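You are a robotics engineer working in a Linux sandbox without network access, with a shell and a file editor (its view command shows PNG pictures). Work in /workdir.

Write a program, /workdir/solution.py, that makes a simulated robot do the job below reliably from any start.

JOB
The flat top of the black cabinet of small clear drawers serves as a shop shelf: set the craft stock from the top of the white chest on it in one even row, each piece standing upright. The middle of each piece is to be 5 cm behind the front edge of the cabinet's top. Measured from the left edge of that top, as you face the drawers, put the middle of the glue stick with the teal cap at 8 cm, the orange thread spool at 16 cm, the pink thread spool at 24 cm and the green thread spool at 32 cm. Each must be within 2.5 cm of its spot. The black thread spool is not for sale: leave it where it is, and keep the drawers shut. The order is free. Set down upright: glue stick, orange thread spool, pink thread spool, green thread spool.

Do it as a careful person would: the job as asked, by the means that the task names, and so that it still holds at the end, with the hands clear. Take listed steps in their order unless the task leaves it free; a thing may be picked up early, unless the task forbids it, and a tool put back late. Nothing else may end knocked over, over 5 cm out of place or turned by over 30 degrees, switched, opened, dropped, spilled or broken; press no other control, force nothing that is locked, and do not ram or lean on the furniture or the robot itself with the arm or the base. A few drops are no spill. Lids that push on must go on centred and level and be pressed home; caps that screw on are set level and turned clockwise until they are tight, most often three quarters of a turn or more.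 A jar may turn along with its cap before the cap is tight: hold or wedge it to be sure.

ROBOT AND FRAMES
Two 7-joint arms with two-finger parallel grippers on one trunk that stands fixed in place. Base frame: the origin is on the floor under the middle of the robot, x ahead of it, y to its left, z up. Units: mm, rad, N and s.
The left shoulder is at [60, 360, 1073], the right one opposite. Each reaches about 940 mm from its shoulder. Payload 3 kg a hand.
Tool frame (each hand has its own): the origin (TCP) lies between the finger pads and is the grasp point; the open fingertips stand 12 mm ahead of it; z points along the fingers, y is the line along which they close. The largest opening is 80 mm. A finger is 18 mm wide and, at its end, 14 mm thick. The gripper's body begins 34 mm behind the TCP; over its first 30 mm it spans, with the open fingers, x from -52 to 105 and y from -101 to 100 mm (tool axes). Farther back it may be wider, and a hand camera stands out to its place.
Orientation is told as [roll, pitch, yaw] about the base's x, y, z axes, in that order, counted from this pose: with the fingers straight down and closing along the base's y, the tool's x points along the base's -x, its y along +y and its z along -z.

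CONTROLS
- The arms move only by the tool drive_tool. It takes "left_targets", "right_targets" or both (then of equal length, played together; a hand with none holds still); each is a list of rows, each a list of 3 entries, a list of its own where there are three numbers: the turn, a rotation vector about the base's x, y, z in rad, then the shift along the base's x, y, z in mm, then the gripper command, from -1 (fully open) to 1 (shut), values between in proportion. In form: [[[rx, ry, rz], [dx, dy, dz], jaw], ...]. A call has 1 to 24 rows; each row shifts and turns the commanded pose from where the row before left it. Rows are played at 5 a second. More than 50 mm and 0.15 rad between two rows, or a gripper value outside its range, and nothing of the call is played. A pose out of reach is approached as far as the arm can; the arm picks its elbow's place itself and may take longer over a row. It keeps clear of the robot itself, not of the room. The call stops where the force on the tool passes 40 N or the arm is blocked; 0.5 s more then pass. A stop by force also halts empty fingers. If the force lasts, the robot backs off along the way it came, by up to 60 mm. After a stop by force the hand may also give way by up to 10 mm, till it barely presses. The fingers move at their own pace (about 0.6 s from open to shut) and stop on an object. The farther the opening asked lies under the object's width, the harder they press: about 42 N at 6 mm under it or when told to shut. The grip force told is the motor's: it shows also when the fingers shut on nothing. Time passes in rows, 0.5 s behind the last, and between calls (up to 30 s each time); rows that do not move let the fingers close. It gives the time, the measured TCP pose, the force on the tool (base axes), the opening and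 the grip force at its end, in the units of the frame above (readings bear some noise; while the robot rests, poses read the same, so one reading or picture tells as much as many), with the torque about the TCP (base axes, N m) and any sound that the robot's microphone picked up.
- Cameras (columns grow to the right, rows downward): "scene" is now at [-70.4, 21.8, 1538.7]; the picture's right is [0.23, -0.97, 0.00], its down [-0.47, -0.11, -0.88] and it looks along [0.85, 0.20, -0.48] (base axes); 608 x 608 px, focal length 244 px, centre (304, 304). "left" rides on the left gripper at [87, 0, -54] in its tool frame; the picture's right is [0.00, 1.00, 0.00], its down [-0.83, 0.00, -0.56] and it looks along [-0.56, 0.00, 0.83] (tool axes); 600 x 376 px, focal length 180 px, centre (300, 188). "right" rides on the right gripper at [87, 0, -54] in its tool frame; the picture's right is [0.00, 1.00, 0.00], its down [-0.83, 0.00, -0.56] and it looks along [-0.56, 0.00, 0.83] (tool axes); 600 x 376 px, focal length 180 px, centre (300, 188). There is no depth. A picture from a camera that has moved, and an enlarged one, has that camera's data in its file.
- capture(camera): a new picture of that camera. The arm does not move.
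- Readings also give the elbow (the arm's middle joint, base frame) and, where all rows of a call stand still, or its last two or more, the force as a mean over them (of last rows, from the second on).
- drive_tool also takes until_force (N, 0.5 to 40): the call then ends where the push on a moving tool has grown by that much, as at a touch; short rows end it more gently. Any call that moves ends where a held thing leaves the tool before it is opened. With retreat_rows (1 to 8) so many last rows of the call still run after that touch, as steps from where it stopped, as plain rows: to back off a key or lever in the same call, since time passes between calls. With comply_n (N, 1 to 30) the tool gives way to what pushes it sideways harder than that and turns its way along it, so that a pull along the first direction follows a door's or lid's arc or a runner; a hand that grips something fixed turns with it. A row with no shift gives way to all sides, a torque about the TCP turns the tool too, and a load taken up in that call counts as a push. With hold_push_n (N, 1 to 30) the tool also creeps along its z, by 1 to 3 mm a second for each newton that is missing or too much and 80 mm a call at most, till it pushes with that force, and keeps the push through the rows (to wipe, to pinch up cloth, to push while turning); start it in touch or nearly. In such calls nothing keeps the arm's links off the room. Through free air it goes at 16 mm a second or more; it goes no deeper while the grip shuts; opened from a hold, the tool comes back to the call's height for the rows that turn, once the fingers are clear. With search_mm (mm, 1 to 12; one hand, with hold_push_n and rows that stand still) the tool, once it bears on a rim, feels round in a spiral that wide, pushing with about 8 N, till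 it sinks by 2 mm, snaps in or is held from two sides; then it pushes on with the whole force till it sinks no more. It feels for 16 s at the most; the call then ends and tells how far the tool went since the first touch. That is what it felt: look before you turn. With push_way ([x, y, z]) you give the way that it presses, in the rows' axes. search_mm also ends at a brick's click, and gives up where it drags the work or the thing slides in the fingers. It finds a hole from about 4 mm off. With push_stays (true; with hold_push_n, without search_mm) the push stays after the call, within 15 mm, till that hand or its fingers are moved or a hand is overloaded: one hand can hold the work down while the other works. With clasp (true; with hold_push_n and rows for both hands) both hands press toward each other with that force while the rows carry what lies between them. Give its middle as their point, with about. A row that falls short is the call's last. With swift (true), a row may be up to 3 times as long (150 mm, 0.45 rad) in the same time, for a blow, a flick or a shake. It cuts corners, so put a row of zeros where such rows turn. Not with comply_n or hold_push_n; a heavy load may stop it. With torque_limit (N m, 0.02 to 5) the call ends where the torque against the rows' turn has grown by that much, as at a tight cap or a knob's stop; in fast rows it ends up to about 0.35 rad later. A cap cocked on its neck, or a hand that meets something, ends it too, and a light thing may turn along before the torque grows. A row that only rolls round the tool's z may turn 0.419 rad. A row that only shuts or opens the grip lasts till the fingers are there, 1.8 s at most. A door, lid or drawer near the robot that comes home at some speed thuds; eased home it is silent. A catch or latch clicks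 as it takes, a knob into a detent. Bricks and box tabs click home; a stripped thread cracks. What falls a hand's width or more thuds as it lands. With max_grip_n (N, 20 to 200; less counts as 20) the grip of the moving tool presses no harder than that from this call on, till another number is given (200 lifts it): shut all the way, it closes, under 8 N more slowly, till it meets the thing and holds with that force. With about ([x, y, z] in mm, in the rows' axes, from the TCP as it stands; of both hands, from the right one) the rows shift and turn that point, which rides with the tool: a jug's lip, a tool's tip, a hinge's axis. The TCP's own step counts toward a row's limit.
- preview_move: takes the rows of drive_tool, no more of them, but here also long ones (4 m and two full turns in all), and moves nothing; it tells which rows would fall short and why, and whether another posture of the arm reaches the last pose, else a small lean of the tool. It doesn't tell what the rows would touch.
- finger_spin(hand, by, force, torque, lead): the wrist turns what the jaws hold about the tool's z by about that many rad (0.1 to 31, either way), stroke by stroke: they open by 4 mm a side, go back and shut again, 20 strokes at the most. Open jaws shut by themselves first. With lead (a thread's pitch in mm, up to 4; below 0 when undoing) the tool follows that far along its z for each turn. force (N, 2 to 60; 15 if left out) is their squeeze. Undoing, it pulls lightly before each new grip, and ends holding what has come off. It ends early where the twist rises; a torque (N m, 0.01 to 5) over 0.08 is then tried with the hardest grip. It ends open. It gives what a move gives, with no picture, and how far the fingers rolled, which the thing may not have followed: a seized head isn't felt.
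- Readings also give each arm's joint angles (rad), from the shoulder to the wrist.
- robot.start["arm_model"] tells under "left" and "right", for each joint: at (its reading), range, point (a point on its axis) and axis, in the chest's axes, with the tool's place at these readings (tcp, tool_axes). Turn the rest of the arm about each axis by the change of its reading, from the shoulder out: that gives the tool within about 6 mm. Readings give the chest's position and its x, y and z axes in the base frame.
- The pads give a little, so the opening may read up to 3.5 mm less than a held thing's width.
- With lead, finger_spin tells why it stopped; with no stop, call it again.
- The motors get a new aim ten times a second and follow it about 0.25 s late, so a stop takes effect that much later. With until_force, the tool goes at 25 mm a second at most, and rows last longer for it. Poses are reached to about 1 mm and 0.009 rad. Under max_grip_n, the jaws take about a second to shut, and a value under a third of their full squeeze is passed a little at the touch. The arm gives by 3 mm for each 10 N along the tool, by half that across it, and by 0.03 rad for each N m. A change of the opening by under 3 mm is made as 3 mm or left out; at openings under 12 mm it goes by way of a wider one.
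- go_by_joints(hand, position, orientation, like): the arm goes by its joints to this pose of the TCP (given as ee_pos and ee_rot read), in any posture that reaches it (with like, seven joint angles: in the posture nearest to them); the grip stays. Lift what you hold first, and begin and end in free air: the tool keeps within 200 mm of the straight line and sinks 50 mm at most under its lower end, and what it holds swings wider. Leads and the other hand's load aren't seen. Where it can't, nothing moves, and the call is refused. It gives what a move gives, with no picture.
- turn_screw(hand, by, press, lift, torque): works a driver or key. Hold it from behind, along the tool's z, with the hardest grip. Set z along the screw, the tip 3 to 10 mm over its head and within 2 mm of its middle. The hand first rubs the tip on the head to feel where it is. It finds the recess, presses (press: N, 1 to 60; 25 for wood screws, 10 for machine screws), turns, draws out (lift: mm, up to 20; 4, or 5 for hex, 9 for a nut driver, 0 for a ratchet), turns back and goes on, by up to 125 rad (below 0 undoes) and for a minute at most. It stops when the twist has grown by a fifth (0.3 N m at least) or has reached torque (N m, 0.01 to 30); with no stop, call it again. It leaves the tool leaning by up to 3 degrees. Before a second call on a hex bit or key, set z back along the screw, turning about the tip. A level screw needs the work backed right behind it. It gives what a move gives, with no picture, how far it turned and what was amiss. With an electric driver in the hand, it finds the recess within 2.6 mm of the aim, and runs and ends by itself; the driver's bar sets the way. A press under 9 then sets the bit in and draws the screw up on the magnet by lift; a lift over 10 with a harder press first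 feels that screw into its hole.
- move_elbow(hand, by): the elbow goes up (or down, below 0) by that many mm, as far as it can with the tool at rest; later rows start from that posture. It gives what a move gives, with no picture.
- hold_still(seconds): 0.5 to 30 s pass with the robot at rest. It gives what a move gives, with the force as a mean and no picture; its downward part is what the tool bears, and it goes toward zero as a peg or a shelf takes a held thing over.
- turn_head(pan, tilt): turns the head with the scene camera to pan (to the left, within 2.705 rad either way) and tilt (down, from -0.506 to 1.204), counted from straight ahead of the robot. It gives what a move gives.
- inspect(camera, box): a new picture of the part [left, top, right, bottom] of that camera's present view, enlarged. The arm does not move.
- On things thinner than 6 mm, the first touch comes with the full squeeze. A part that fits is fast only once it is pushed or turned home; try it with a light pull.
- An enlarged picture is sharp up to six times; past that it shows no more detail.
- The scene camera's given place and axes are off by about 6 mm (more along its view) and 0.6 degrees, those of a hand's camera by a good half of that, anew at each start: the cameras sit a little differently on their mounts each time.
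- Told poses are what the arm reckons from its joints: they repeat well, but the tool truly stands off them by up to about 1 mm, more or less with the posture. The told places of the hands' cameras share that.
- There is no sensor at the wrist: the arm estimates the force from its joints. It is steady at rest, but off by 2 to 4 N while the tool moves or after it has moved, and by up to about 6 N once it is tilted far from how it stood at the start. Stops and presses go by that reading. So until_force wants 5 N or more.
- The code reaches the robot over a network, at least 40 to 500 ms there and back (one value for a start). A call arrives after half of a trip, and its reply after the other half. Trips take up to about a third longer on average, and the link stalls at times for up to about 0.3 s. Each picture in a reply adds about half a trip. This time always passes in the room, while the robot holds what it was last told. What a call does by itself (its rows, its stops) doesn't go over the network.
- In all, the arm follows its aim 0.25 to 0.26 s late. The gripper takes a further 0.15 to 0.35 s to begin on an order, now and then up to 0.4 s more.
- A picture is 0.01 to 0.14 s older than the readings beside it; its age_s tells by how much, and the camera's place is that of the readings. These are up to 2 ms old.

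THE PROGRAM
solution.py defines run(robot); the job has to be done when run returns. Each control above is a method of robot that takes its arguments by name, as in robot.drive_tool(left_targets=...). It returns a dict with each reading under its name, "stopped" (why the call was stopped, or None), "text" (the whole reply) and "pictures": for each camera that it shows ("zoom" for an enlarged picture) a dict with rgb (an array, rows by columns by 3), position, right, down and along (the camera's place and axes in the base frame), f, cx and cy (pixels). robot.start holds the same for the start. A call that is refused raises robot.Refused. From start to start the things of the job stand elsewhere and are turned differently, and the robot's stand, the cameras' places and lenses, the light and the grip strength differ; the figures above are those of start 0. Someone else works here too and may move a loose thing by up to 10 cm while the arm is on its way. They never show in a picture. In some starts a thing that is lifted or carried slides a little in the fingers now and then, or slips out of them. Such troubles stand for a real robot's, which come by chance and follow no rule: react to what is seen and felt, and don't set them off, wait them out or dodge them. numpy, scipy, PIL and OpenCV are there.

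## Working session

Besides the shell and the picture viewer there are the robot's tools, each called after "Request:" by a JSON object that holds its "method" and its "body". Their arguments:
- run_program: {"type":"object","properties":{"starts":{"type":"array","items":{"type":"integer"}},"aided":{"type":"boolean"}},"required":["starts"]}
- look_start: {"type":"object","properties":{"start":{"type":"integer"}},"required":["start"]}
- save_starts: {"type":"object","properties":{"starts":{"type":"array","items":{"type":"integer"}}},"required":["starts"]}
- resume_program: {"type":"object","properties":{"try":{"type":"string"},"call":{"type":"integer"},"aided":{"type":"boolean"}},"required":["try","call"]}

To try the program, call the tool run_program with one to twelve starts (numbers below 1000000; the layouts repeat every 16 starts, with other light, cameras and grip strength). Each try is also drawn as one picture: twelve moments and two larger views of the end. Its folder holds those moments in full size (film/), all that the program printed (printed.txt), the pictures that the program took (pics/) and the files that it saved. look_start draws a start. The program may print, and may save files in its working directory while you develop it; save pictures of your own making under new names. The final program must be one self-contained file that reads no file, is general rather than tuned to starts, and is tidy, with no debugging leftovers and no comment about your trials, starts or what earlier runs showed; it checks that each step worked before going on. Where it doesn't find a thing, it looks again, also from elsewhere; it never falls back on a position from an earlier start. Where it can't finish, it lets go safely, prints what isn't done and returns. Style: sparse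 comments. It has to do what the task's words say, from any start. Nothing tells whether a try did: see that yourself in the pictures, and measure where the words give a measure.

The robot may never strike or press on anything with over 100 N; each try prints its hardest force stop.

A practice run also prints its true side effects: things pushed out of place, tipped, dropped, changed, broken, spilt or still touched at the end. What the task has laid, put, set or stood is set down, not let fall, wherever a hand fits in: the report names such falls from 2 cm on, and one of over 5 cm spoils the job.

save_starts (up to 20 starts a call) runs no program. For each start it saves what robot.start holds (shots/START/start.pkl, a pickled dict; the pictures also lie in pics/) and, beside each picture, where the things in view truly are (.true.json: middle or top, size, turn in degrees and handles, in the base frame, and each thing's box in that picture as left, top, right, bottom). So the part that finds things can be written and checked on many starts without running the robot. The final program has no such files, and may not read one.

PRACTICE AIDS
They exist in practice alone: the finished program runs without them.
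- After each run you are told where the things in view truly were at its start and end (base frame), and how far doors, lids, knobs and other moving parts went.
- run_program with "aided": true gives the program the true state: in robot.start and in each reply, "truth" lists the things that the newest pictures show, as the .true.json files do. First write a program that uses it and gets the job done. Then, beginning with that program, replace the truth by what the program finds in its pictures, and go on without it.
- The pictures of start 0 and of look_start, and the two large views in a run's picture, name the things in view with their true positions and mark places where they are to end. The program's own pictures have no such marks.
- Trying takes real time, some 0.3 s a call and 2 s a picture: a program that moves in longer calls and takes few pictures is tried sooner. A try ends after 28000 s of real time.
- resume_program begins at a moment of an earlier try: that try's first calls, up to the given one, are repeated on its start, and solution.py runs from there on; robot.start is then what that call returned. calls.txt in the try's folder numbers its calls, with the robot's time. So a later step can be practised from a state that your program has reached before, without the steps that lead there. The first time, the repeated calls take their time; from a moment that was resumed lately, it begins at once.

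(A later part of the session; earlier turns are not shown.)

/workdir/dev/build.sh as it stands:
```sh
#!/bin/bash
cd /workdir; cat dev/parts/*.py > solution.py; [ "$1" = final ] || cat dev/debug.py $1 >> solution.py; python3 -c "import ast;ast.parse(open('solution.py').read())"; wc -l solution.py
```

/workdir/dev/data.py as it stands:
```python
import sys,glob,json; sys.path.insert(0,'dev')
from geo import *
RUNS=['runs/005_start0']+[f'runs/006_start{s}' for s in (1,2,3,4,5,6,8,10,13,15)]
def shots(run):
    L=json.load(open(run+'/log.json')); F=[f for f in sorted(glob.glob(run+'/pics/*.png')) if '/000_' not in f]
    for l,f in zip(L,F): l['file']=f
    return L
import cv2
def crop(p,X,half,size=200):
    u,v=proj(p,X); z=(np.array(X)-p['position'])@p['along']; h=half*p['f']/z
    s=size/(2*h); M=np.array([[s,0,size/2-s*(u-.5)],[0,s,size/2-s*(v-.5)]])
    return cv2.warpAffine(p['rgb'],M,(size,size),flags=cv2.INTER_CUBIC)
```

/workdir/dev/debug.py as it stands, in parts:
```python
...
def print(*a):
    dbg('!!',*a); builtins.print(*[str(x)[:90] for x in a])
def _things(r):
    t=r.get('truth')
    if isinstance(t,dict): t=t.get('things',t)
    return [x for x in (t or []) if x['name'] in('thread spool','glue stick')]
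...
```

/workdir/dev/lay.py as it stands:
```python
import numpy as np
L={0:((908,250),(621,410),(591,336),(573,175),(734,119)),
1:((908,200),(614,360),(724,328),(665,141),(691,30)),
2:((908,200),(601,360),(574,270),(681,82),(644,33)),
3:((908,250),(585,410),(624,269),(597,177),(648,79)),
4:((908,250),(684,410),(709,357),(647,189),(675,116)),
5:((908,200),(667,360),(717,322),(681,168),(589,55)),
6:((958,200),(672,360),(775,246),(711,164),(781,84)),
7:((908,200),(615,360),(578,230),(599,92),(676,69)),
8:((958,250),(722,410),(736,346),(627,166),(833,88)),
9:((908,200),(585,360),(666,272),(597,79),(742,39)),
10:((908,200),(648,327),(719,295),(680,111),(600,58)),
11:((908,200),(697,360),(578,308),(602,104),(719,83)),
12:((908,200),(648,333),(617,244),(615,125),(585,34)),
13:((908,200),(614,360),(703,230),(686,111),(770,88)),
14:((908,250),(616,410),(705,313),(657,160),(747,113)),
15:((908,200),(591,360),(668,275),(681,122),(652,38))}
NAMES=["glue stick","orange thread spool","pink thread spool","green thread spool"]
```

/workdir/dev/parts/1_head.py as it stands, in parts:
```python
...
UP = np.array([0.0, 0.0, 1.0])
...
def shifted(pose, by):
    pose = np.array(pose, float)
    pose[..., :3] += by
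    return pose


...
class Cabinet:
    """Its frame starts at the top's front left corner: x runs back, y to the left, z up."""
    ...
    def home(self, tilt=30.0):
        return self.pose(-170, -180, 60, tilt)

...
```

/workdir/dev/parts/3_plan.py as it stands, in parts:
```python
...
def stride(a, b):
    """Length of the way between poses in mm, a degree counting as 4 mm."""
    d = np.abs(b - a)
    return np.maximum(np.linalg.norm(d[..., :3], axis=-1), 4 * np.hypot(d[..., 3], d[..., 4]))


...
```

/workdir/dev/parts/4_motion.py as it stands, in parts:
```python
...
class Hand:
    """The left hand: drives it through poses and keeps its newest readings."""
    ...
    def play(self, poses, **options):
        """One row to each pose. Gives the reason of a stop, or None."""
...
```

```bash
cd /workdir && cat dev/parts/2_see.py; cat dev/brief.sh; cat dev/lib.py
```

```text
# ---------------------------------------------------------------- seeing

# Hue, its tolerance, and the saturation from which a pixel counts as that colour.
COLOURS = {"orange": (23, 12, 0.55), "wood": (28, 18, 0.24), "pink": (337, 30, 0.16),
           "green": (125, 26, 0.2), "teal": (177, 26, 0.16)}
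# Coloured bands as (colour, from, to, radius, weight), the most telling one first.
FLANGES = (("wood", 0, 6, 13.5, 1), ("wood", 37, 43, 13.5, 1))
BANDS = {GREEN: (("green", 6, 37, 11, 1),),
         PINK: (("pink", 6, 37, 11, 1),),
         ORANGE: (("wood", 6, 37, 11, 0.5), ("orange", 6, 37, 11, 0.5), *FLANGES),
         BLACK: (*FLANGES[::-1], ("black", 6, 37, 11, 1)),
         GLUE: (("teal", 65, 91, 12.2, 1), ("teal", 0, 10, 11.5, 1))}
ENDS = {ORANGE: "wood", BLACK: "wood", GLUE: "teal"}
GOOD, SURE, LIKELY = 0.65, 0.5, 0.3  # shares of a piece's looks that the pictures must bear out


def climb(merit, start, spread, rounds=9, tries=120):
    """Maximises a function of many guesses at once by a narrowing random search."""
    rng = np.random.default_rng(0)
    best, scatter = np.array(start, float), np.diag(np.square(spread))
    for _ in range(rounds):
        guesses = np.vstack([best, rng.multivariate_normal(best, scatter, tries)])
        values = merit(guesses)
        elite = guesses[np.argsort(-values)[:tries // 8]]
        best, scatter = elite[0], 0.2 * scatter + 0.8 * np.cov(elite.T)
    return best, values.max()


class View:
    """A picture with its camera."""

    def __init__(self, picture, white=1.0):
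        self.origin = np.array(picture["position"])
        self.axes = np.array([picture["right"], picture["down"], picture["along"]])
        self.f, self.centre = picture["f"], np.array([picture["cx"], picture["cy"]]) - 0.5
        self.rgb = cv2.GaussianBlur(np.float32(picture["rgb"] / white), (0, 0), 0.7)
        self.log = np.log(self.rgb + 12)
        self.light = self.log.mean(2)
        self.clear_to = np.full(self.light.shape, 1e4, np.float32)
        self.telling, self.cues = {}, {}

    def project(self, points):
        local = np.float32(points - self.origin) @ np.float32(self.axes.T)
        depth = np.maximum(local[..., 2:], 1)
        return np.float32(local[..., :2] * self.f / depth + self.centre), depth[..., 0]

    @staticmethod
    def read(image, pixels, outside=0.0):
        return cv2.remap(image, pixels, None, cv2.INTER_LINEAR, borderValue=outside)

    def shows(self, pixels, depth):
        return depth < cv2.remap(self.clear_to, pixels, None, cv2.INTER_NEAREST)

    def outline(self, corners):
        """The pixels that a convex body covers."""
        mask = np.zeros(self.light.shape, np.uint8)
        pixels, depth = self.project(corners)
        if (depth > 10).sum() > 2:
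            cv2.fillConvexPoly(mask, cv2.convexHull(np.int32(pixels[depth > 10].round())), 1)
        return mask

    def block(self, corners):
        """Notes that a convex body hides what lies behind it."""
        covered = self.outline(corners) > 0
        self.clear_to[covered] = np.minimum(self.clear_to[covered], self.project(corners)[1].mean())

    def mark_furniture(self, cabinet):
        """Wood and black only tell of a spool where the background is neither."""
        chest, body = self.outline(cabinet.chest()), self.outline(cabinet.body())
        self.telling = {"wood": chest | body, "black": chest > body}

    def on_plane(self, pixel, height):
        ray = np.append((pixel - self.centre) / self.f, 1) @ self.axes
        return self.origin + ray * (height - self.origin[2]) / min(ray[2], -0.01)

    def cue(self, colour):
        """From 1 where a pixel has this colour to -1 where it has not."""
        if colour not in self.cues:
            hue, saturation, value = cv2.split(cv2.cvtColor(self.rgb, cv2.COLOR_RGB2HSV))
            if colour == "black":
                cue = np.clip((0.45 - value / np.percentile(value, 70)) / 0.12, -1, 1)
            else:
                middle, tolerance, least = COLOURS[colour]
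                off = np.abs((hue - middle + 180) % 360 - 180)
                strength = saturation * value / (value + 12)
                cue = np.clip(np.minimum((tolerance - off) / 6, (strength - least) / 0.08), -1, 1)
            self.cues[colour] = np.float32(np.where(self.telling.get(colour, True), cue,
                                                    np.minimum(cue, 0.2)))
        return self.cues[colour]

    def contrast(self, dark, light, blur=0.0):
        """How well points that should be dark stand out from their light partners, up to 1."""
        image = cv2.GaussianBlur(self.light, (0, 0), blur) if blur else self.light
        (a, depth), (b, _) = self.project(dark), self.project(light)
        seen = self.shows(a, depth) & self.shows(b, depth)
        return (np.tanh((self.read(image, b) - self.read(image, a)) / 0.6) * seen).mean(-1)


def edge_pairs(start, end, outward, n):
    """Points along a line, each with a partner beside it."""
    line = np.linspace(start, end, n + 2)[1:-1]
    return np.stack([line, line + outward])


def cabinet_pairs(margin):
    """Dark and light points of the cabinet: the bars between its drawers and its top's rim."""
    ys = np.linspace(-6.5, 6.5 - CABINET_WIDTH, 5)
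    zs = np.linspace(-6.5, 2.5 - CABINET_HEIGHT, 5)
    pairs = []
    for left, right in zip(ys, ys[1:]):
        for top, bottom in zip(zs, zs[1:]):
            pairs += [edge_pairs([4, left, top], [4, left, bottom], [0, -margin, 0], 2),
                      edge_pairs([4, right, top], [4, right, bottom], [0, margin, 0], 2),
                      edge_pairs([4, left, top], [4, right, top], [0, 0, -margin], 2),
                      edge_pairs([4, left, bottom], [4, right, bottom], [0, 0, margin], 2)]
    inset = margin / 2 + 2.5
    left, right, back = -inset, inset - CABINET_WIDTH, CABINET_DEPTH - inset
    pairs += [edge_pairs([0, left, 0], [back, left, 0], [0, margin, 0], 10),
              edge_pairs([0, right, 0], [back, right, 0], [0, -margin, 0], 10),
              edge_pairs([back, left, 0], [back, right, 0], [margin, 0, 0], 20)]
    return np.concatenate(pairs, 1)


def cabinet_merit(views, guesses, margin, blur=0.0):
    """For guesses [x, y, z, yaw] of the cabinet's corner."""
    axes = np.stack([level(guesses[:, 3]), level(guesses[:, 3] + 90),
                     np.tile(UP, (len(guesses), 1))], 1)
    dark, light = (guesses[:, None, :3] + points @ axes for points in cabinet_pairs(margin))
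    return np.mean([view.contrast(dark, light, blur) for view in views], 0)


def fit_cabinet(views, guess, spread):
    best = np.append(guess.corner, guess.yaw)
    best, _ = climb(lambda g: cabinet_merit(views, g, 16, 2), best, [spread] * 3 + [3], tries=400)
    best, merit = climb(lambda g: cabinet_merit(views, g, 9), best, [5, 5, 5, 1])
    return Cabinet(best[:3], best[3]), merit


def find_cabinet(view):
    """Searches the space that the arm can serve."""
    grid = np.mgrid[600:1101:25, 0:801:16, 900:1351:16, 0:1].reshape(4, -1).T.astype(float)
    merit = np.concatenate([cabinet_merit([view], part, 30, 2) for part in np.array_split(grid, 20)])
    fits = [fit_cabinet([view], Cabinet(grid[i, :3], 0.0), 15) for i in np.argsort(-merit)[:4]]
    return max(fits, key=lambda fit: fit[1])


def pad_pairs(width):
    """Dark and light points round the outlines of both pads, in the tool's frame."""
    side, tip, rear, inner, outer = 8.0, 10.0, -5.5, width / 2 + 1, width / 2 + 9
    pairs = np.concatenate([
        edge_pairs([side, inner, tip - 1], [side, outer, tip - 1], [0, 0, 2], 8),
        edge_pairs([1 - side, inner, rear], [1 - side, outer, rear], [-2, 0, 0], 8),
        edge_pairs([side, outer - 1, tip], [side, outer - 1, rear], [0, 2, 0], 6),
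        edge_pairs([side, outer - 1, rear], [-side, outer - 1, rear], [0, 2, 0], 6),
        edge_pairs([-side, inner + 1, tip], [-side, inner + 1, rear], [0, -2, 0], 6)], 1)
    return np.concatenate([pairs, pairs * [1, -1, 1]], 1)


def fit_mount(view, axes, width, told):
    """The camera's true place in the tool's frame, from where it sees the pads."""
    dark, light = pad_pairs(width)

    def merit(mounts, blur):
        a, b = (view.origin + (points - mounts[:, None]) @ axes.T for points in (dark, light))
        return view.contrast(a, b, blur)

    mount, _ = climb(lambda m: merit(m, 2.5), told, [4, 4, 4], tries=400)
    return climb(lambda m: merit(m, 0), mount, [1, 1, 1])


@lru_cache
def patches(name):
    """The coloured parts of a piece as (colour, points, normals, areas, hidden by its ends).
    The z axis is the piece's own; of its sides only the half toward +x is given."""
    shape, parts = SHAPES[name], []
    turn = np.radians(np.arange(-82.5, 90, 15))
    out = np.stack([np.cos(turn), np.sin(turn), 0 * turn], 1)
    for colour, low, high, radius, weight in BANDS[name]:
        n = int(np.ceil((high - low) / 3))
        heights = low + (np.arange(n) + 0.5) * (high - low) / n
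        points = (radius * out + heights[:, None, None] * UP).reshape(-1, 3)
        area = weight * np.pi * radius * (high - low) / len(points)
        sunk = (low, high) if radius < shape.radius - 1.5 else None
        parts.append((colour, points, np.tile(out, (n, 1)), area, sunk))
    if name in ENDS:
        k = np.arange(60) + 0.5
        disc = shape.radius * np.sqrt(k / 60)[:, None] * level(137.5 * k)
        for points, normal in ((disc, -UP), (disc + shape.height * UP, UP)):
            parts.append((ENDS[name], points, np.tile(normal, (60, 1)),
                          np.pi * shape.radius ** 2 / 60, None))
    return parts


def evidence(view, name, feet, axes, distance):
    """How much of a piece a view bears out, and how much it could, for many poses (in mm2)."""
    shape = SHAPES[name]
    eye = view.origin - feet
    rise = (eye * axes).sum(1, keepdims=True)
    front = eye - rise * axes + 1e-6
    reach = np.linalg.norm(front, axis=1, keepdims=True)
    frames = np.stack([front / reach, np.cross(axes, front / reach), axes], 1)
    eye = np.hstack([reach, 0 * reach, rise])[:, None]

    def project(points):
        return view.project(feet[:, None] + points @ frames)

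    def facing(points, normals):
        rays = eye - points
        span = np.linalg.norm(rays, axis=2)
        return np.maximum((rays * normals).sum(2), 0) / span, (distance / span) ** 2

    terms = []
    for colour, points, normals, area, sunk in patches(name):
        pixels, depth = project(points)
        slant, nearness = facing(points, normals)
        weight = area * slant * nearness * view.shows(pixels, depth)
        if sunk:
            share = np.abs(np.clip(rise, *sunk) - points[:, 2]) / (np.abs(rise - points[:, 2]) + 0.1)
            past = points[:, :2] + share[..., None] * (eye[..., :2] - points[:, :2])
            weight *= np.clip(np.linalg.norm(past, axis=2) - shape.radius + 0.5, 0, 1)
        terms.append((weight, view.read(view.cue(colour), pixels)))

    ring = level(np.arange(0, 360, 15.0))
    for end, normal in ((0 * UP, -UP), (shape.height * UP, UP)):
        (a, depth), (b, _) = (project(end + (shape.radius + d) * ring) for d in (-1.3, 1.3))
        step = np.linalg.norm(view.read(view.log, a) - view.read(view.log, b), axis=2)
        slant = facing(end[None], normal)[0]
        terms.append((8 * np.minimum(3 * slant, 1) * view.shows(a, depth), np.tanh(step / 0.25)))
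    if shape is SPOOL:
        top = shape.height * UP
        (a, depth), (b, _) = (project(top + r * ring[::2]) for r in (1.8, 5.5))
        step = view.read(view.light, b) - view.read(view.light, a)
        slant = facing(top[None], UP)[0]
        terms.append((25 * slant * view.shows(a, depth), 1.6 * np.tanh(step / 0.4) - 0.6))
    return sum((w * cue).sum(1) for w, cue in terms), sum(w.sum(1) for w, _ in terms)


@dataclass
class Match:
    piece: Piece
    found: float
    possible: float

    @property
    def share(self):
        return self.found / max(self.possible, 300)

    @property
    def merit(self):
        return self.found + 70 * self.piece.upright


def fit_piece(views, piece, shifts, turn=None, pivot=None, stiffness=0.0):
    """Moves a piece till it matches the views: by multiples of the shifts, and by a multiple
    of a rotation vector about the pivot. The stiffness is what a multiple of 1 costs."""
    pivot = piece.middle if pivot is None else pivot

    def posed(guesses):
        feet, axes = piece.foot, np.tile(piece.axis, (len(guesses), 1))
        if turn is not None:
            turns = Rotation.from_rotvec(guesses[:, -1:] * turn)
            feet, axes = pivot + turns.apply(piece.foot - pivot), turns.apply(piece.axis)
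        return feet + guesses[:, :len(shifts)] @ shifts, axes

    def total(guesses):
        return sum(np.array(evidence(view, piece.name, *posed(guesses),
                                     np.linalg.norm(view.origin - piece.middle))) for view in views)

    n = len(shifts) + (turn is not None)
    best, _ = climb(lambda g: total(g)[0] - stiffness * (g ** 2).sum(1), np.zeros(n), np.ones(n),
                    rounds=n + 4)
    (foot,), (axis,) = posed(best[None])
    return Match(Piece(piece.name, foot, axis), *total(best[None])[:, 0])


def fit_resting(views, piece):
    """Fits a piece on its surface, either way round."""
    shifts = 5 * np.eye(3)[:2]
    match = fit_piece(views, piece, shifts, 0.2 * UP if piece.lying else None, stiffness=1)
    other = fit_piece(views, match.piece.reversed(), shifts / 3, stiffness=1)
    return other if other.merit > match.merit + 30 else match


def guesses_from_colour(view, name, cabinet):
    """Ways in which the piece could rest where the view shows a patch of its colour."""
    colour, low, high, _, _ = BANDS[name][0]
    _, _, stats, centres = cv2.connectedComponentsWithStats(np.uint8(view.cue(colour) > 0))
    for area, centre in zip(stats[1:, cv2.CC_STAT_AREA], centres[1:]):
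        for height in (cabinet.corner[2], cabinet.corner[2] - CABINET_HEIGHT):
            size = area * (view.project(view.on_plane(centre, height))[1] / view.f) ** 2
            if not 60 < size < 9000 or height > view.origin[2] - 50:
                continue
            for axis in (UP, -UP, *level(np.arange(0, 360, 20.0))):
                piece = Piece.resting(name, height * UP, axis)
                band = piece.at((low + high) / 2)
                piece.foot = piece.foot + view.on_plane(centre, band[2]) - band
                if cabinet.surface_under(piece.middle) == height:
                    yield piece


def search(views, name, cabinet, taken=()):
    """The best match for a piece anywhere on the furniture but in the others' places."""
    guesses = [piece for view in views for piece in guesses_from_colour(view, name, cabinet)
               if all(np.linalg.norm(piece.middle - other.middle) > 20 for other in taken)]
    matches = []
    for lying in (False, True):
        group = [piece for piece in guesses if piece.lying == lying]
        if group:
            feet, axes = np.array([(piece.foot, piece.axis) for piece in group]).transpose(1, 0, 2)
            middles = feet + axes * SHAPES[name].height / 2
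            found = sum(evidence(view, name, feet, axes,
                                 np.linalg.norm(view.origin - middles, axis=1)[:, None])[0]
                        for view in views)
            matches += [fit_resting(views, group[i]) for i in np.argsort(-found)[:3]]
    matches = [match for match in matches if match.share > LIKELY
               and all(match.piece.gap(other) > -10 for other in taken)]
    return max(matches, key=lambda match: match.merit, default=None)


def colour_cast(view, cabinet):
    """The tint of the chest's white top."""
    grid = np.mgrid[30 - CHEST_LEDGE:-30:20, -CABINET_WIDTH:0:20, -CABINET_HEIGHT:0:CABINET_HEIGHT]
    pixels, depth = view.project(cabinet.to_base(grid.reshape(3, 1, -1).T))
    rgb = view.read(view.rgb, pixels)[view.shows(pixels, depth)]
    return np.median(rgb / rgb.mean(1, keepdims=True), 0)
#!/bin/bash
# brief.sh NNN : events of a batch
for d in /workdir/runs/$1_start*; do echo "== $(basename $d) $(grep cabinet $d/dbg.txt | tail -1 | cut -c1-40)"; awk '/^move/{m=$2} /STOP|weak/{print m, substr($0,1,20), substr($0,index($0,"["),60)} /^!!/{print substr($0,1,100)}' $d/dbg.txt; done
import sys,pickle,time; sys.path.insert(0,'/workdir/dev')
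from data import *
for _f in sorted(glob.glob('/workdir/dev/parts/*.py')): exec(compile(open(_f).read(),_f,'exec'))
np.set_printoptions(precision=1,suppress=True,linewidth=200)
from lay import L as LAY, NAMES
def start_of(run): return int(run.split('start')[1])
def true_cab(l): c=l['cab']; return Cabinet(np.array([c[0]-80.,c[1]+200,1120]),0.)
def target(l,run):
    """true piece nearest to the hand's line"""
    t=min(l['truth'],key=lambda t:np.linalg.norm((np.array(t['centre'])-l['pos'])[:2]))
    n=NAMES[int(np.argmin([np.linalg.norm(np.array(t['centre'][:2])-p) for p in LAY[start_of(run)%16][1:]]))]
    return Piece(n,np.array([*t['centre'][:2],820.]))
_off={}
def offset_of(r):
    if r not in _off:
        l=shots(r)[0]; _off[r]=fit_mount(View(load(l['file'])),np.array(l['axes']),l['width'],[87,0,-54])[0]
    return _off[r]
def view_of(l,r):
    A=np.array(l['axes']); v=View(load(l['file']),white_of(r)); v.origin=l['pos']+A@offset_of(r)
    for b in hand_boxes(l['width'])[[0,7,8]]: v.block(l['pos']+box_edges([b])@A.T)
    v.mark_furniture(true_cab(l))
    return v
def overlay(v,p,half=None,size=220):
    u,z=v.project(p.middle[None]); h=(half or p.shape.height*.75)*v.f/z[0]; s=size/(2*h); o=size/2-s*u[0]
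    im=cv2.warpAffine(np.uint8(np.clip(v.rgb,0,255)),np.array([[s,0,o[0]],[0,s,o[1]]]),(size,size),flags=cv2.INTER_CUBIC)
    rings=[(p.shape.height,p.shape.radius),(0,p.shape.radius)]+[(hh,b[3]) for b in BANDS[p.name][:1] for hh in b[1:3]]+([(p.shape.height,3)] if p.shape is SPOOL else [(BANDS[p.name][1][1],13)])
    for k,(hh,rr) in enumerate(rings):
        for q in v.project(p.at(hh)+rr*ring(p))[0]*s+o: cv2.circle(im,(int(round(q[0])),int(round(q[1]))),1,[(255,255,0),(255,0,0),(0,255,255),(0,255,255),(255,255,0)][k],-1)
    return im
def sheet(ims,cols=8):
    ims=list(ims)+[ims[0]*0]*(-len(ims)%cols)
    Image.fromarray(np.vstack([np.hstack(ims[i:i+cols]) for i in range(0,len(ims),cols)])).save('/workdir/dev/m.png')

def ring(p):
    a=unit(np.cross(p.axis,UP if p.lying else [1.,0,0])); return level(np.arange(0,360,15.))@[a,np.cross(p.axis,a),p.axis]

_wh={}
def white_of(r):
    if r not in _wh: l=shots(r)[0]; _wh[r]=colour_cast(View(load(l['file'])),true_cab(l))
    return _wh[r]

def setup(s):
    st=pickle.load(open(f'/workdir/shots/{s}/start.pkl','rb')); arm=Arm(st)
    c=LAY[s][0]; cab=Cabinet(np.array([c[0]-80,c[1]+200,1120.]),0.)
    q=np.array([st['left_joint angles']]); here=np.array([*st['left_ee_pos'],0,180.])
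    for there in (cab.pose(-290,-200,190,-20,180),cab.pose(-270,-180,100,0,90),cab.home()):
        for k in range(1,21): q,_,e=arm.track(q,(here+(there-here)*k/20)[None])
        here=there
    P={n:Piece(n,np.array([*p,820.])) for n,p in zip(NAMES,LAY[s][1:])}
    P[BLACK]=Piece(BLACK,np.array([c[0]-297,c[1]-220,820.]))
    return Planner(arm,cab,q[0]),cab,P
```

```bash
cd /workdir && dev/brief.sh 011; cat runs/011_start18/dbg.txt | cut -c1-230
```

```text
== 011_start16 cabinet [ 829.7  450.5 1117.9] 0.1 mount
!! the pink thread spool slid in the fingers
orange   STOP stopped in ro [ 764.2  290.  1187.3   44.9    0.1] 0.0 [ 0.5  0.1 -0.4  1.
!! the hand stopped on its way: stopped in row 24 (left hand): the held thing left the tool; the com
glue   STOP stopped in ro [ 766.9  370.  1217.2   74.7    7.4] 0.0 [ 0.1  0.2 -0.2  1.
!! the hand stopped on its way: stopped in row 13 (left hand): the held thing left the tool; the com
!! the orange thread spool is not where it was
!! the orange thread spool is not where it was
!! the orange thread spool is not where it was
!! the orange thread spool is not where it was
!! Not done: the glue stick was not found.
!! Not done: the orange thread spool is not standing in its place.
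== 011_start18 cabinet [ 828.   400.7 1119.1] 0.0 mount
green   STOP stopped in ro [ 656.5  198.  1153.8   34.7    1.9] 0.0 [-0.1 -0.1  0.4  2.
!! the hand stopped on its way: stopped in row 16 (left hand): the held thing left the tool; the com
pink   STOP stopped in ro [ 705.8  194.5 1183.6   44.6    2.8] 0.0 [ 0.1  0.   0.1  2.
!! the hand stopped on its way: stopped in row 9 (left hand): the held thing left the tool; the comm
!! Not done: the green thread spool was not found.
!! Not done: the pink thread spool was not found.
== 011_start19 cabinet [ 826.4  450.1 1124. ] -0.2 moun
== 011_start20 cabinet [ 828.3  449.4 1118.6] 0.2 mount
!! the pink thread spool slid in the fingers
!! the green thread spool has moved
!! the green thread spool has moved
== 011_start21 cabinet [ 828.   400.2 1119.7] 0.1 mount
!! the glue stick has moved
!! the glue stick has moved
!! the glue stick has moved
!! the glue stick has moved
== 011_start22 cabinet [ 879.3  399.9 1117.7] 0.3 mount
!! the glue stick has moved
!! the orange thread spool slid in the fingers
!! the orange thread spool has moved
!! the glue stick has moved
!! the glue stick has moved
!! the glue stick has moved
!! the glue stick has moved
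!! the green thread spool has moved
!! the green thread spool has moved
== 011_start23 cabinet [ 829.1  399.8 1118.4] -0.0 moun
!! the orange thread spool slid in the fingers
!! the orange thread spool has moved
== 011_start24 cabinet [ 878.   448.1 1119.2] -0.1 moun
!! the pink thread spool slid in the fingers
!! the glue stick has moved
!! the glue stick has moved
!! the orange thread spool slid in the fingers
!! the orange thread spool has moved
cabinet [ 829.3  403.4 1117.7] 0.1 mount [ 87.4  -0.2 -53.3]
cabinet [ 828.   400.7 1119.1] 0.0 mount [ 87.4  -0.2 -53.3]
survey gre [644.6  30.2 840.6] [  0.   0. 100.] | pin [682.   79.  840.6] [  0.   0. 100.] | ora [574.9 268.4 840.6] [  0.   0. 100.] | glu [601.7 358.3 864.6] [  0.   0. 100.] | bla [591.4 -23.3 840.6] [  0.   0. 100.] |
move orange thread spool room 14 14 [572.8 267.8 845.2  45.   15. ] [ 875.9  241.  1145.2   45.    -7.5] t28
  look#4 t39 [573. 268. 966.  45.  15.] w52.0 ora [574.2 269.8 840.6] [  0.   0. 100.] true [574.0, 270.0, 841.0] tilt 0 intool [-87.5  -2.2  89.1]
  look#5 t40 [572. 269. 906.  45.  15.] w52.0 ora [574.1 270.  840.6] [  0.   0. 100.] true [574.0, 270.0, 841.0] tilt 0 intool [-44.3  -0.1  46.9]
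  look#6 t44 [572. 270. 844.  45.  15.] w52.0 ora [574.9 270.9 840.6] [  0.   0. 100.] true [574.0, 270.0, 841.0] tilt 0 intool [-1.2 -0.   3.7]
  look#7 t54 [ 766.  241. 1190.   45.   -8.] w16.2 ora [ 768.8  240.6 1187.7] [  4.  -0. 100.] held dmid [ 1.5  0.  -1.2] ang 3 true [768.0, 240.0, 1187.0] tilt 0 intool [-1.3  0.7  3.5]
  look#8 t56 [ 875.  241. 1168.   45.   -8.] w16.2 ora [ 877.1  240.2 1165.8] [  3.  -0. 100.] held dmid [ 1.7  0.1 -1.8] ang 2 true [877.0, 240.0, 1164.0] tilt 0 intool [-1.4  0.3  4.1]
  touch [ 0.2 -0.3 -0.7] [1.5, -1.2, 1.7]
  look#9 t60 [ 876.  241. 1144.   45.   -7.] w16.2 ora [ 878.4  240.5 1142.6] [  3.  -0. 100.] held dmid [ 2.  -0.1 -1.8] ang 2 true [878.0, 240.0, 1142.0] tilt 1 intool [-0.4  0.5  3.2]
  look#10 t64 [ 834.  248. 1187.   45.   -8.] w52.2 ora [ 878.6  239.4 1140.6] [  0.   0. 100.] true [878.0, 240.0, 1141.0] tilt 0 intool [-1.4  1.8 63.9]
move glue stick room 18 18 [599.4 357.  874.6  60.   30. ] [ 875.4  320.8 1174.6   60.     0. ] t67
  look#11 t71 [599. 356. 994.  60.  30.] w52.2 glu [601.7 360.6 864.6] [  0.   0. 100.] true [601.0, 360.0, 861.0] tilt 0 intool [-113.6   -1.6   69.3]
  look#12 t73 [599. 359. 935.  60.  30.] w52.2 glu [601.2 360.3 864.6] [  0.   0. 100.] true [601.0, 360.0, 861.0] tilt 0 intool [-63.   -0.6  38.9]
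  look#13 t75 [599. 359. 874.  60.  30.] w52.2 glu [600.6 360.2 864.6] [  0.   0. 100.] true [601.0, 360.0, 861.0] tilt 0 intool [-10.4   0.5   8.7]
  look#14 t87 [ 766.  322. 1219.   60.    0.] w24.0 glu [ 767.1  322.1 1212.1] [  3.  -0. 100.] held dmid [ 2.  -0.5 -2.6] ang 1 true [769.0, 321.0, 1206.0] tilt 0 intool [-9.7  0.5  9.4]
  look#15 t89 [ 875.  321. 1197.   60.    0.] w24.0 glu [ 877.5  321.  1192.9] [ -2.   0. 100.] held dmid [ 5.  -0.1 -2.5] ang 1 true [878.0, 320.0, 1184.0] tilt 0 intool [-9.9  0.9  9.6]
  touch [ 0.2 -0.9 -0.4] [1.7, -1.8, 0.1]
  look#16 t93 [ 876.  320. 1174.   60.    0.] w24.0 glu [ 879.8  320.  1169.8] [ -5.  -0. 100.] held dmid [ 5.7 -0.1 -1.4] ang 3 true [878.0, 320.0, 1162.0] tilt 0 intool [-9.3 -0.1  8.2]
  look#17 t97 [ 824.  321. 1204.   60.   -0.] w52.0 glu [ 879.7  320.6 1164.6] [  0.   0. 100.] true [879.0, 320.0, 1161.0] tilt 0 intool [-9.5  1.3 69.5]
move green thread spool room 8 14 [642.9  29.7 845.5  35.   15. ] [ 876.4   81.4 1145.5   35.   -22.5] t100
  look#18 t104 [643.  29. 966.  35.  15.] w52.0 gre [645.3  32.8 840.6] [  0.   0. 100.] true [644.0, 33.0, 841.0] tilt 0 intool [-69.5  -3.7 103.4]
  look#19 t106 [643.  32. 905.  35.  15.] w52.0 gre [645.1  32.9 840.6] [  0.   0. 100.] true [644.0, 33.0, 841.0] tilt 0 intool [-35.6  -0.7  53. ]
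  look#20 t108 [644.  33. 846.  35.  15.] w52.0 gre [644.5  33.3 840.6] [  0.   0. 100.] true [644.0, 33.0, 841.0] tilt 0 intool [-3.1 -0.2  4.3]
  STOP stopped in row 16 (left hand): the held thing left the tool; the commanded pose is now the measured one [ 656.5  198.  1153.8   34.7    1.9] 0.0 [-0.1 -0.1  0.4  2.2 -0.3  0.5 -2.6]
!! the hand stopped on its way: stopped in row 16 (left hand): the held thing left the tool; the commanded pose is now the measured one
survey pin [682.2  79.8 840.6] [  0.   0. 100.] | ora [ 879.4  239.6 1140.6] [  0.   0. 100.] | glu [ 881.3  320.6 1164.6] [  0.   0. 100.] | bla [591.7 -22.4 840.6] [  0.   0. 100.] |
move pink thread spool room 14 14 [680.1  79.2 845.2  45.   15. ] [ 875.9  160.5 1145.2   45.     7.5] t146
  look#26 t150 [680.  79. 966.  45.  15.] w51.8 pin [681.5  81.8 840.6] [  0.   0. 100.] true [681.0, 82.0, 841.0] tilt 0 intool [-87.4  -2.2  89.5]
  look#27 t151 [680.  81. 904.  45.  15.] w51.8 pin [681.3  82.3 840.6] [  0.   0. 100.] true [681.0, 82.0, 841.0] tilt 0 intool [-43.7  -0.6  45.8]
  look#28 t154 [679.  82. 846.  45.  15.] w51.8 pin [681.2  83.2 840.6] [  0.   0. 100.] true [681.0, 82.0, 841.0] tilt 0 intool [-2.   0.8  5.1]
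  STOP stopped in row 9 (left hand): the held thing left the tool; the commanded pose is now the measured one [ 705.8  194.5 1183.6   44.6    2.8] 0.0 [ 0.1  0.   0.1  2.  -0.6  0.4 -2.4]
!! the hand stopped on its way: stopped in row 9 (left hand): the held thing left the tool; the commanded pose is now the measured one
survey ora [ 879.2  239.  1140.6] [  0.   0. 100.] | glu [ 881.1  320.4 1164.6] [  0.   0. 100.] | bla [592.8 -20.  840.6] [  0.   0. 100.] |
move none t192
!! Not done: the green thread spool was not found.
!! Not done: the pink thread spool was not found.
```

```bash
cd /workdir && cat runs/011_start16/dbg.txt | cut -c1-230; cat runs/011_start18/calls.txt | cut -c1-200 | head -70; ls runs/011_start18
```

```text
cabinet [ 827.3  450.2 1117.4] 0.1 mount [ 84.3   0.7 -56. ]
cabinet [ 829.7  450.5 1117.9] 0.1 mount [ 84.3   0.7 -56. ]
survey gre [736.9 117.8 839.4] [  0.   0. 100.] | pin [574.9 174.7 839.4] [  0.   0. 100.] | ora [592.5 336.5 839.4] [  0.   0. 100.] | glu [621.8 411.4 863.4] [  0.   0. 100.] | bla [613.2  28.5 839.4] [  0.   0. 100.] |
move green thread spool room 14 14 [734.8 117.8 844.1  45.    0. ] [ 878.1  131.1 1144.1   45.   -15. ] t27
  look#4 t36 [735. 119. 963.  45.   0.] w52.0 gre [734.6 119.  839.4] [  0.   0. 100.] true [734.0, 119.0, 841.0] tilt 0 intool [-87.1  -0.1  85.6]
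  look#5 t38 [732. 118. 905.  45.  -0.] w52.0 gre [733.8 119.1 839.4] [  0.   0. 100.] true [734.0, 119.0, 841.0] tilt 0 intool [-44.2  -0.9  46.2]
  look#6 t42 [731. 120. 844.  45.   0.] w52.0 gre [733.2 119.5 839.4] [  0.   0. 100.] true [734.0, 119.0, 841.0] tilt 0 intool [0.1 0.5 3.9]
  look#7 t55 [ 768.  131. 1189.   45.  -15.] w16.0 gre [ 770.1  130.4 1184.4] [  7.  -2. 100.] held dmid [-0.4  0.1  0.2] ang 4 true [770.0, 130.0, 1185.0] tilt 0 intool [-1.7  0.5  4.5]
  look#8 t57 [ 878.  131. 1166.   45.  -15.] w16.0 gre [ 879.6  130.4 1160.9] [  8.  -2. 100.] held dmid [-0.8  0.1 -0. ] ang 5 true [880.0, 130.0, 1162.0] tilt 0 intool [-1.5  0.4  4.4]
  touch [0.1 0.2 1.6] [-2.4, 0.6, 0.0]
  look#9 t61 [ 878.  131. 1146.   45.  -15.] w16.0 gre [ 879.2  130.8 1140.6] [10. -3. 99.] held dmid [-1.1  0.2 -0.4] ang 7 true [881.0, 130.0, 1142.0] tilt 0 intool [-0.5  0.5  4.8]
  look#10 t65 [ 838.  142. 1187.   45.  -15.] w52.0 gre [ 880.5  130.4 1139.4] [  0.   0. 100.] true [880.0, 130.0, 1141.0] tilt 0 intool [-1.2  0.4 63.4]
move pink thread spool room 14 14 [572.8 174.7 844.1  45.    0. ] [ 878.   210.8 1144.1   45.    -7.5] t68
  look#11 t71 [573. 175. 964.  45.   0.] w52.0 pin [573.4 174.7 839.4] [  0.   0. 100.] true [573.0, 175.0, 841.0] tilt 0 intool [-87.2   0.7  87. ]
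  look#12 t73 [572. 175. 904.  45.   0.] w52.0 pin [572.7 174.5 839.4] [  0.   0. 100.] true [573.0, 175.0, 841.0] tilt 0 intool [-44.    0.5  45.7]
  look#13 t76 [570. 175. 844.  45.   0.] w52.0 pin [573.  175.6 839.4] [  0.   0. 100.] true [573.0, 175.0, 841.0] tilt 0 intool [ 0.4 -0.4  4.4]
  look#14 t87 [ 768.  210. 1190.   45.   -8.] w16.0 pin [ 768.9  209.9 1186.3] [11. -2. 99.] held dmid [-0.1 -0.1 -1.3] ang 6 true [770.0, 209.0, 1188.0] tilt 0 intool [0.2 0.7 3. ]
  look#15 t89 [ 877.  211. 1166.   45.   -8.] w16.0 pin [ 877.6  211.5 1162.7] [15. -2. 99.] held dmid [-0.8 -0.1 -1.9] ang 8 true [880.0, 211.0, 1164.0] tilt 0 intool [0.1 0.1 3.6]
  touch [ 0.4 -0.1 -0.7] [-3.2, 0.1, 0.6]
  look#16 t93 [ 878.  211. 1143.   45.   -8.] w16.0 pin [ 878.2  210.8 1139.6] [15. -2. 99.] held dmid [-1.1 -0.1 -2.3] ang 9 true [881.0, 210.0, 1142.0] tilt 1 intool [0.9 0.3 2.9]
!! the pink thread spool slid in the fingers
  look#17 t98 [ 770.  210. 1189.   55.   -7.] w16.0 pin [ 770.5  210.5 1185.2] [ -1.  -1. 100.] held dmid [ 0.2  0.  -0.1] ang 0 true [773.0, 210.0, 1188.0] tilt 10 intool [1.  0.1 2.9]
  look#18 t100 [ 878.  211. 1165.   55.   -7.] w16.0 pin [ 877.9  210.9 1161.6] [ -0.   0. 100.] held dmid [-0.4  0.1 -0.6] ang 1 true [882.0, 210.0, 1164.0] tilt 10 intool [1.  0.4 3.9]
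  touch [ 0.2 -0.4  1.3] [-3.3, 0.7, 0.7]
  look#19 t104 [ 880.  210. 1145.   55.   -7.] w16.0 pin [ 879.2  210.1 1141. ] [  2.  -0. 100.] held dmid [-0.4  0.1 -0.5] ang 2 true [882.0, 209.0, 1143.0] tilt 10 intool [0.  0.8 3.2]
  look#20 t107 [ 831.  218. 1178.   55.   -8.] w52.0 pin [ 887.3  208.3 1139.4] [  0.   0. 100.] true [887.0, 208.0, 1141.0] tilt 0 intool [ 2.6  1.8 67.7]
move orange thread spool room 14 14 [590.4 335.9 844.1  45.   15. ] [ 877.8  290.5 1144.1   45.     0. ] t110
  look#21 t113 [591. 335. 964.  45.  15.] w52.0 ora [592.2 336.  839.4] [  0.   0. 100.] true [591.0, 336.0, 841.0] tilt 0 intool [-86.7  -0.4  87.3]
  look#22 t115 [590. 336. 904.  45.  15.] w52.0 ora [591.4 336.2 839.4] [  0.   0. 100.] true [591.0, 336.0, 841.0] tilt 0 intool [-43.3   0.4  45.4]
  look#23 t118 [590. 336. 844.  45.  15.] w52.0 ora [591.1 336.2 839.4] [  0.   0. 100.] true [591.0, 336.0, 841.0] tilt 0 intool [-1.7  0.2  3.1]
  STOP stopped in row 24 (left hand): the held thing left the tool; the commanded pose is now the measured one [ 764.2  290.  1187.3   44.9    0.1] 0.0 [ 0.5  0.1 -0.4  1.9 -0.1  0.3 -3. ]
!! the hand stopped on its way: stopped in row 24 (left hand): the held thing left the tool; the commanded pose is now the measured one
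survey gre [ 884.7  127.9 1139.4] [  0.   0. 100.] | pin [ 890.   207.2 1139.4] [  0.   0. 100.] | ora [638.8 397.8 831.6] [-67. -74.  -0.] | glu [619.2 414.2 863.4] [  0.   0. 100.] | bla [612.9  28.5 839.4] [  0.   0. 100.] |
move glue stick room 17 18 [616.7 412.7 872.7  75.   30. ] [ 877.   370.1 1172.7   75.     7.5] t142
  look#27 t149 [616. 412. 992.  75.  30.] w52.2 glu [620.1 413.4 863.4] [  0.   0. 100.] true [619.0, 413.0, 861.0] tilt 0 intool [-126.1    0.3   36.3]
  look#28 t150 [618. 412. 932.  75.  30.] w52.2 glu [619.9 413.1 863.4] [  0.   0. 100.] true [619.0, 413.0, 861.0] tilt 0 intool [-68.6  -0.5  20.1]
  look#29 t153 [617. 412. 873.  75.  30.] w52.2 glu [619.3 413.4 863.4] [  0.   0. 100.] true [619.0, 413.0, 861.0] tilt 0 intool [-11.    0.    5.4]
  STOP stopped in row 13 (left hand): the held thing left the tool; the commanded pose is now the measured one [ 766.9  370.  1217.2   74.7    7.4] 0.0 [ 0.1  0.2 -0.2  1.7 -2.4  0.  -0.7]
!! the hand stopped on its way: stopped in row 13 (left hand): the held thing left the tool; the commanded pose is now the measured one
survey gre [ 883.8  128.4 1139.4] [  0.   0. 100.] | pin [ 889.3  207.2 1139.4] [  0.   0. 100.] | bla [613.1  28.1 839.4] [  0.   0. 100.] | ora [540.3  11.9 831.6] [-85. -53.   0.] |
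move orange thread spool room 9 9 [538.7  10.9 837.6 -10.   32.2] [628.1 200.2 837.6 -10.    0. ] t193
  look#35 t205 [538.  11. 956. -10.  32.] w52.0 ora [540.3  11.9 831.6] [-85. -53.   0.] true [611.0, 30.0, 841.0] tilt 0 intool [ 90.7  22.9 101.3]
!! the orange thread spool is not where it was
survey gre [ 884.4  128.9 1139.4] [  0.   0. 100.] | pin [ 889.9  207.6 1139.4] [  0.   0. 100.] | bla [613.   28.1 839.4] [  0.   0. 100.] | ora [541.4   6.3 831.6] [-71. -71.   0.] |
move orange thread spool room 4 5 [539.5   4.4 837.6  -5.  225. ] [ 878.3  290.5 1145.3   75.     0. ] t234
  look#41 t245 [540.   5. 958.  -5. 225.] w52.0 ora [541.4   6.3 831.6] [-71. -71.   0.] true [611.0, 30.0, 841.0] tilt 0 intool [-56.8 -31.4 122.6]
!! the orange thread spool is not where it was
survey gre [ 883.8  128.4 1139.4] [  0.   0. 100.] | pin [ 890.1  207.9 1139.4] [  0.   0. 100.] | bla [613.2  29.  839.4] [  0.   0. 100.] | ora [541.6   5.6 831.6] [-70. -71.   0.] |
move orange thread spool room 4 5 [539.7   3.7 837.6  -5.  225.4] [ 878.3  290.3 1145.3   75.     7.5] t279
  look#47 t289 [540.   4. 958.  -5. 225.] w52.0 ora [541.6   5.6 831.6] [-70. -71.   0.] true [611.0, 30.0, 841.0] tilt 0 intool [-58.3 -32.  122.3]
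!! the orange thread spool is not where it was
survey gre [ 884.3  128.2 1139.4] [  0.   0. 100.] | pin [ 889.7  207.5 1139.4] [  0.   0. 100.] | bla [613.2  28.4 839.4] [  0.   0. 100.] | ora [542.7   4.4 831.6] [-61. -80.   0.] |
move orange thread spool room 11 11 [541.2   2.5 837.6   0.   52.7] [627.6 200.2 837.6   0.    0. ] t324
  look#53 t333 [542.   1. 957.  -0.  52.] w52.0 ora [542.7   4.4 831.6] [-61. -80.   0.] true [611.0, 30.0, 841.0] tilt 0 intool [ 65.5  37.9 116.1]
!! the orange thread spool is not where it was
survey gre [ 884.8  128.  1139.4] [  0.   0. 100.] | pin [ 890.4  207.4 1139.4] [  0.   0. 100.] | bla [613.6  28.7 839.4] [  0.   0. 100.] | ora [540.3   9.  831.6] [-97. -24.   0.] |
move none t364
!! Not done: the glue stick was not found.
!! Not done: the orange thread spool is not standing in its place.
1 3.4 s drive_tool
2 3.5 s capture
3 7.4 s drive_tool
4 7.5 s capture
5 7.7 s capture
6 7.9 s inspect
7 12.0 s drive_tool
8 15.8 s drive_tool
9 18.0 s drive_tool
10 18.1 s capture
11 18.3 s inspect
12 21.5 s drive_tool
13 21.6 s capture
14 21.8 s inspect
15 24.4 s drive_tool
16 26.0 s drive_tool
17 26.1 s capture
18 26.2 s inspect
19 27.9 s drive_tool
20 35.9 s drive_tool
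21 38.7 s drive_tool
22 38.8 s capture
23 40.4 s drive_tool
24 40.6 s capture
25 43.6 s drive_tool
26 43.6 s capture
27 46.4 s drive_tool
28 48.6 s drive_tool
29 54.1 s drive_tool
30 54.2 s capture
31 56.5 s drive_tool
32 56.8 s capture
33 57.9 s drive_tool
34 60.4 s drive_tool
35 60.5 s capture
36 62.4 s drive_tool
37 64.4 s drive_tool
38 64.5 s capture
39 66.9 s drive_tool
40 70.8 s drive_tool
41 70.9 s capture
42 72.7 s drive_tool
43 72.8 s capture
44 75.4 s drive_tool
45 75.5 s capture
46 78.0 s drive_tool
47 80.2 s drive_tool
48 83.4 s drive_tool
49 86.6 s drive_tool
50 86.7 s capture
51 89.2 s drive_tool
52 89.3 s capture
53 90.6 s drive_tool
54 93.2 s drive_tool
55 93.3 s capture
56 95.1 s drive_tool
57 97.1 s drive_tool
58 97.2 s capture
59 100.0 s drive_tool
60 104.0 s drive_tool
61 104.1 s capture
62 105.6 s drive_tool
63 105.7 s capture
64 108.0 s drive_tool
65 108.1 s capture
66 110.8 s drive_tool
67 113.0 s drive_tool
68 116.7 s drive_tool
69 118.5 s drive_tool
70 119.5 s drive_tool
calls.txt
dbg.txt
film
film.png
log.json
pics
printed.txt
solution.py
```

```bash
cd /workdir && cat runs/011_start18/printed.txt | tail -20; cat > dev/x_slip.py <<'EOF'

def run(robot):
    h=Hand(robot); h.opening=0
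    cab=Cabinet(np.array([828,400.7,1119.1]),0.)
    p=h.pose
    way=[shifted(p,60*UP),shifted(p,120*UP),cab.home(35),np.array([766,81,1190,35,-22.5])]
    here=p; dist=0
    for there in way:
        n=int(stride(here,there)/12)+1
        for k in range(1,n+1):
            s=h.play(np.array([here+(there-here)*k/n]))
            r=h.readings
            if s or r['left_gripper_force']<30 or abs(h.width-16)>0.6: builtins.print(round(r['clock'],1),h.pose,h.width,r['left_gripper_force'],s and s[:50])
            if s: return
        here=there
    builtins.print('kept',h.width)
    robot.capture(camera='left')
EOF
dev/build.sh dev/x_slip.py
```

```text
the hand stopped on its way: stopped in row 16 (left hand): the held thing left the tool; 
the hand stopped on its way: stopped in row 9 (left hand): the held thing left the tool; t
Not done: the green thread spool was not found.
Not done: the pink thread spool was not found.
1290 solution.py
```

Request:
{"method": "resume_program", "body": {"try": "011_start18", "call": 66, "aided": true}}

```text
start 18: the program ran to its end; ended at 132 s after 26 calls; force stops 0; side effects: thread spool tipped; picture: runs/012_start18/film.png
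truly, at the start (base frame, mm): glue stick middle [601.0, 360.0, 861.0], turned -90.0 degrees; button cabinet top top [908.0, 200.0, 1120.0], turned -90.0 degrees; thread spool middle [574.0, 270.0, 841.0], turned -103.0 degrees; thread spool middle [681.0, 82.0, 841.0], turned 77.0 degrees; thread spool middle [644.0, 33.0, 841.0], turned 0.0 degrees; part-used ball of yarn middle [820.0, -10.0, 1561.0], turned 50.0 degrees; right window sash middle [142.0, 652.0, 1540.0], turned to 0.0 degrees (shut 0.0, open 80.0); part-used ball of yarn middle [880.0, -80.0, 1565.0], turned -20.0 degrees
truly, at the end (base frame, mm): glue stick middle [879.0, 320.0, 1161.0], turned -120.0 degrees; button cabinet top top [908.0, 200.0, 1120.0], turned -90.0 degrees; thread spool middle [878.0, 240.0, 1141.0], turned -126.0 degrees; thread spool middle [681.0, 82.0, 841.0], turned 77.0 degrees; thread spool middle [767.0, 86.0, 841.0], turned -103.0 degrees; top third button cabinet drawer middle [903.0, 152.0, 1068.0], slid to 0.0 (shut 0.0, open 125.0); top right button cabinet drawer middle [903.0, 55.0, 1068.0], slid to 0.0 (shut 0.0, open 125.0); second third button cabinet drawer middle [903.0, 152.0, 995.0], slid to 0.0 (shut 0.0, open 125.0); top second button cabinet drawer middle [903.0, 249.0, 1068.0], slid to 0.0 (shut 0.0, open 125.0); second right button cabinet drawer middle [903.0, 55.0, 995.0], slid to 0.0 (shut 0.0, open 125.0); second second button cabinet drawer middle [903.0, 249.0, 995.0], slid to 0.0 (shut 0.0, open 125.0); thread spool middle [591.0, -20.0, 841.0], turned -90.0 degrees; third third button cabinet drawer middle [903.0, 152.0, 922.0], slid to 0.0 (shut 0.0, open 125.0); third right button cabinet drawer middle [903.0, 55.0, 922.0], slid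 to 0.0 (shut 0.0, open 125.0); glue stick cap middle [879.0, 320.0, 1200.0], turned -120.0 degrees; third second button cabinet drawer middle [903.0, 249.0, 922.0], slid to 0.0 (shut 0.0, open 125.0)
truly, parts that move: right window sash turns from 0 (shut) to 80 (open) degrees: 0 at the start, 0 to 0 on the way, 0 at the end; pattern book front half turns from 0 (shut) to 180 (open) degrees: -0 at the start, -0 to -0 on the way, -0 at the end; top second button cabinet drawer slides from 0 (shut) to 125 (open) mm: 0 at the start, 0 to 0 on the way, 0 at the end; top third button cabinet drawer slides from 0 (shut) to 125 (open) mm: 0 at the start, 0 to 0 on the way, 0 at the end; top left button cabinet drawer slides from 0 (shut) to 125 (open) mm: 0 at the start, 0 to 0 on the way, 0 at the end; second second button cabinet drawer slides from 0 (shut) to 125 (open) mm: 0 at the start, 0 to 0 on the way, 0 at the end; top right button cabinet drawer slides from 0 (shut) to 125 (open) mm: 0 at the start, 0 to 0 on the way, 0 at the end; second third button cabinet drawer slides from 0 (shut) to 125 (open) mm: 0 at the start, 0 to 0 on the way, 0 at the end
111.6 [643.4  32.9 855.9  35.1  14.8] 16.2 28.8 None
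112.4 [643.6  32.5 865.7  35.1  14.8] 16.2 29.4 None
113.2 [644.1  34.  876.   35.1  14.9] 16.2 28.7 None
114.0 [644.3  32.7 886.3  35.1  14.9] 16.2 29.5 None
114.8 [643.4  33.1 896.1  35.2  14.8] 16.2 29.5 None
115.6 [643.5  32.8 905.9  35.2  14.8] 16.2 29.5 None
116.4 [644.1  33.2 915.8  35.2  15.2] 16.2 28.8 None
117.2 [644.4  33.2 926.3  35.2  14.8] 16.2 29.0 None
117.9 [643.7  32.5 935.6  35.2  14.8] 16.2 28.5 None
118.7 [643.2  33.  946.4  35.2  14.8] 16.2 29.3 None
119.5 [644.3  33.  956.3  35.2  14.8] 16.2 28.9 None
120.3 [643.5  33.4 965.4  35.2  15.3] 16.2 29.2 None
121.1 [644.7  40.3 975.5  35.2  14.2] 16.2 28.6 None
121.8 [644.9  48.6 983.1  35.3  13.4] 16.2 28.7 None
122.8 [644.9  56.8 992.9  35.4  12.7] 16.2 29.2 None
123.6 [ 647.1   64.4 1000.7   35.2   12.9] 16.2 29.1 None
124.6 [ 646.3   71.8 1011.3   34.8   11.8] 16.2 29.1 None
125.4 [ 647.    80.  1018.9   35.2   10.8] 16.2 28.9 None
126.2 [ 648.4   87.7 1028.6   35.2   10.9] 16.2 28.6 None
127.0 [ 648.8   94.7 1037.    35.2    9.7] 16.2 29.2 None
127.9 [ 648.5  104.4 1046.    35.2    9.3] 16.2 29.3 None
128.7 [ 649.6  110.8 1054.6   34.8    8.7] 16.2 29.5 None
129.5 [ 650.4  119.2 1063.4   34.9    8.1] 16.2 29.4 None
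130.3 [ 650.6  127.  1073.2   35.4    7.7] 16.2 29.6 None
131.1 [ 652.5  134.8 1081.6   35.4    6.6] 17.0 0.0 None
131.8 [ 651.8  136.8 1084.    34.9    6.2] 0.0 20.6 stopped in row 1 (left hand): the held thing left
```

```bash
cd /workdir && tail -5 runs/012_start18/calls.txt; cat > dev/x_slip2.py <<'EOF'

def run(robot):
    h=Hand(robot); h.opening=0
    here=h.pose
    h.play(np.array([here+[1,8,9,0,-1]]))
    builtins.print(h.readings['clock'],h.width,h.readings['left_gripper_force'],h.readings['text'][-300:])
    for k in range(10):
        r=robot.capture(camera='left')
        T=_things(r)
        t=min(T,key=lambda t:np.linalg.norm(t['centre']-h.position))
        builtins.print(r.get('clock'),t['centre'],t['tilt'],(t['centre']-h.position)@h.axes)
EOF
dev/build.sh dev/x_slip2.py
```

```text
88 128.7 s drive_tool
89 129.5 s drive_tool
90 130.3 s drive_tool
91 131.1 s drive_tool
92 131.8 s drive_tool
1284 solution.py
```

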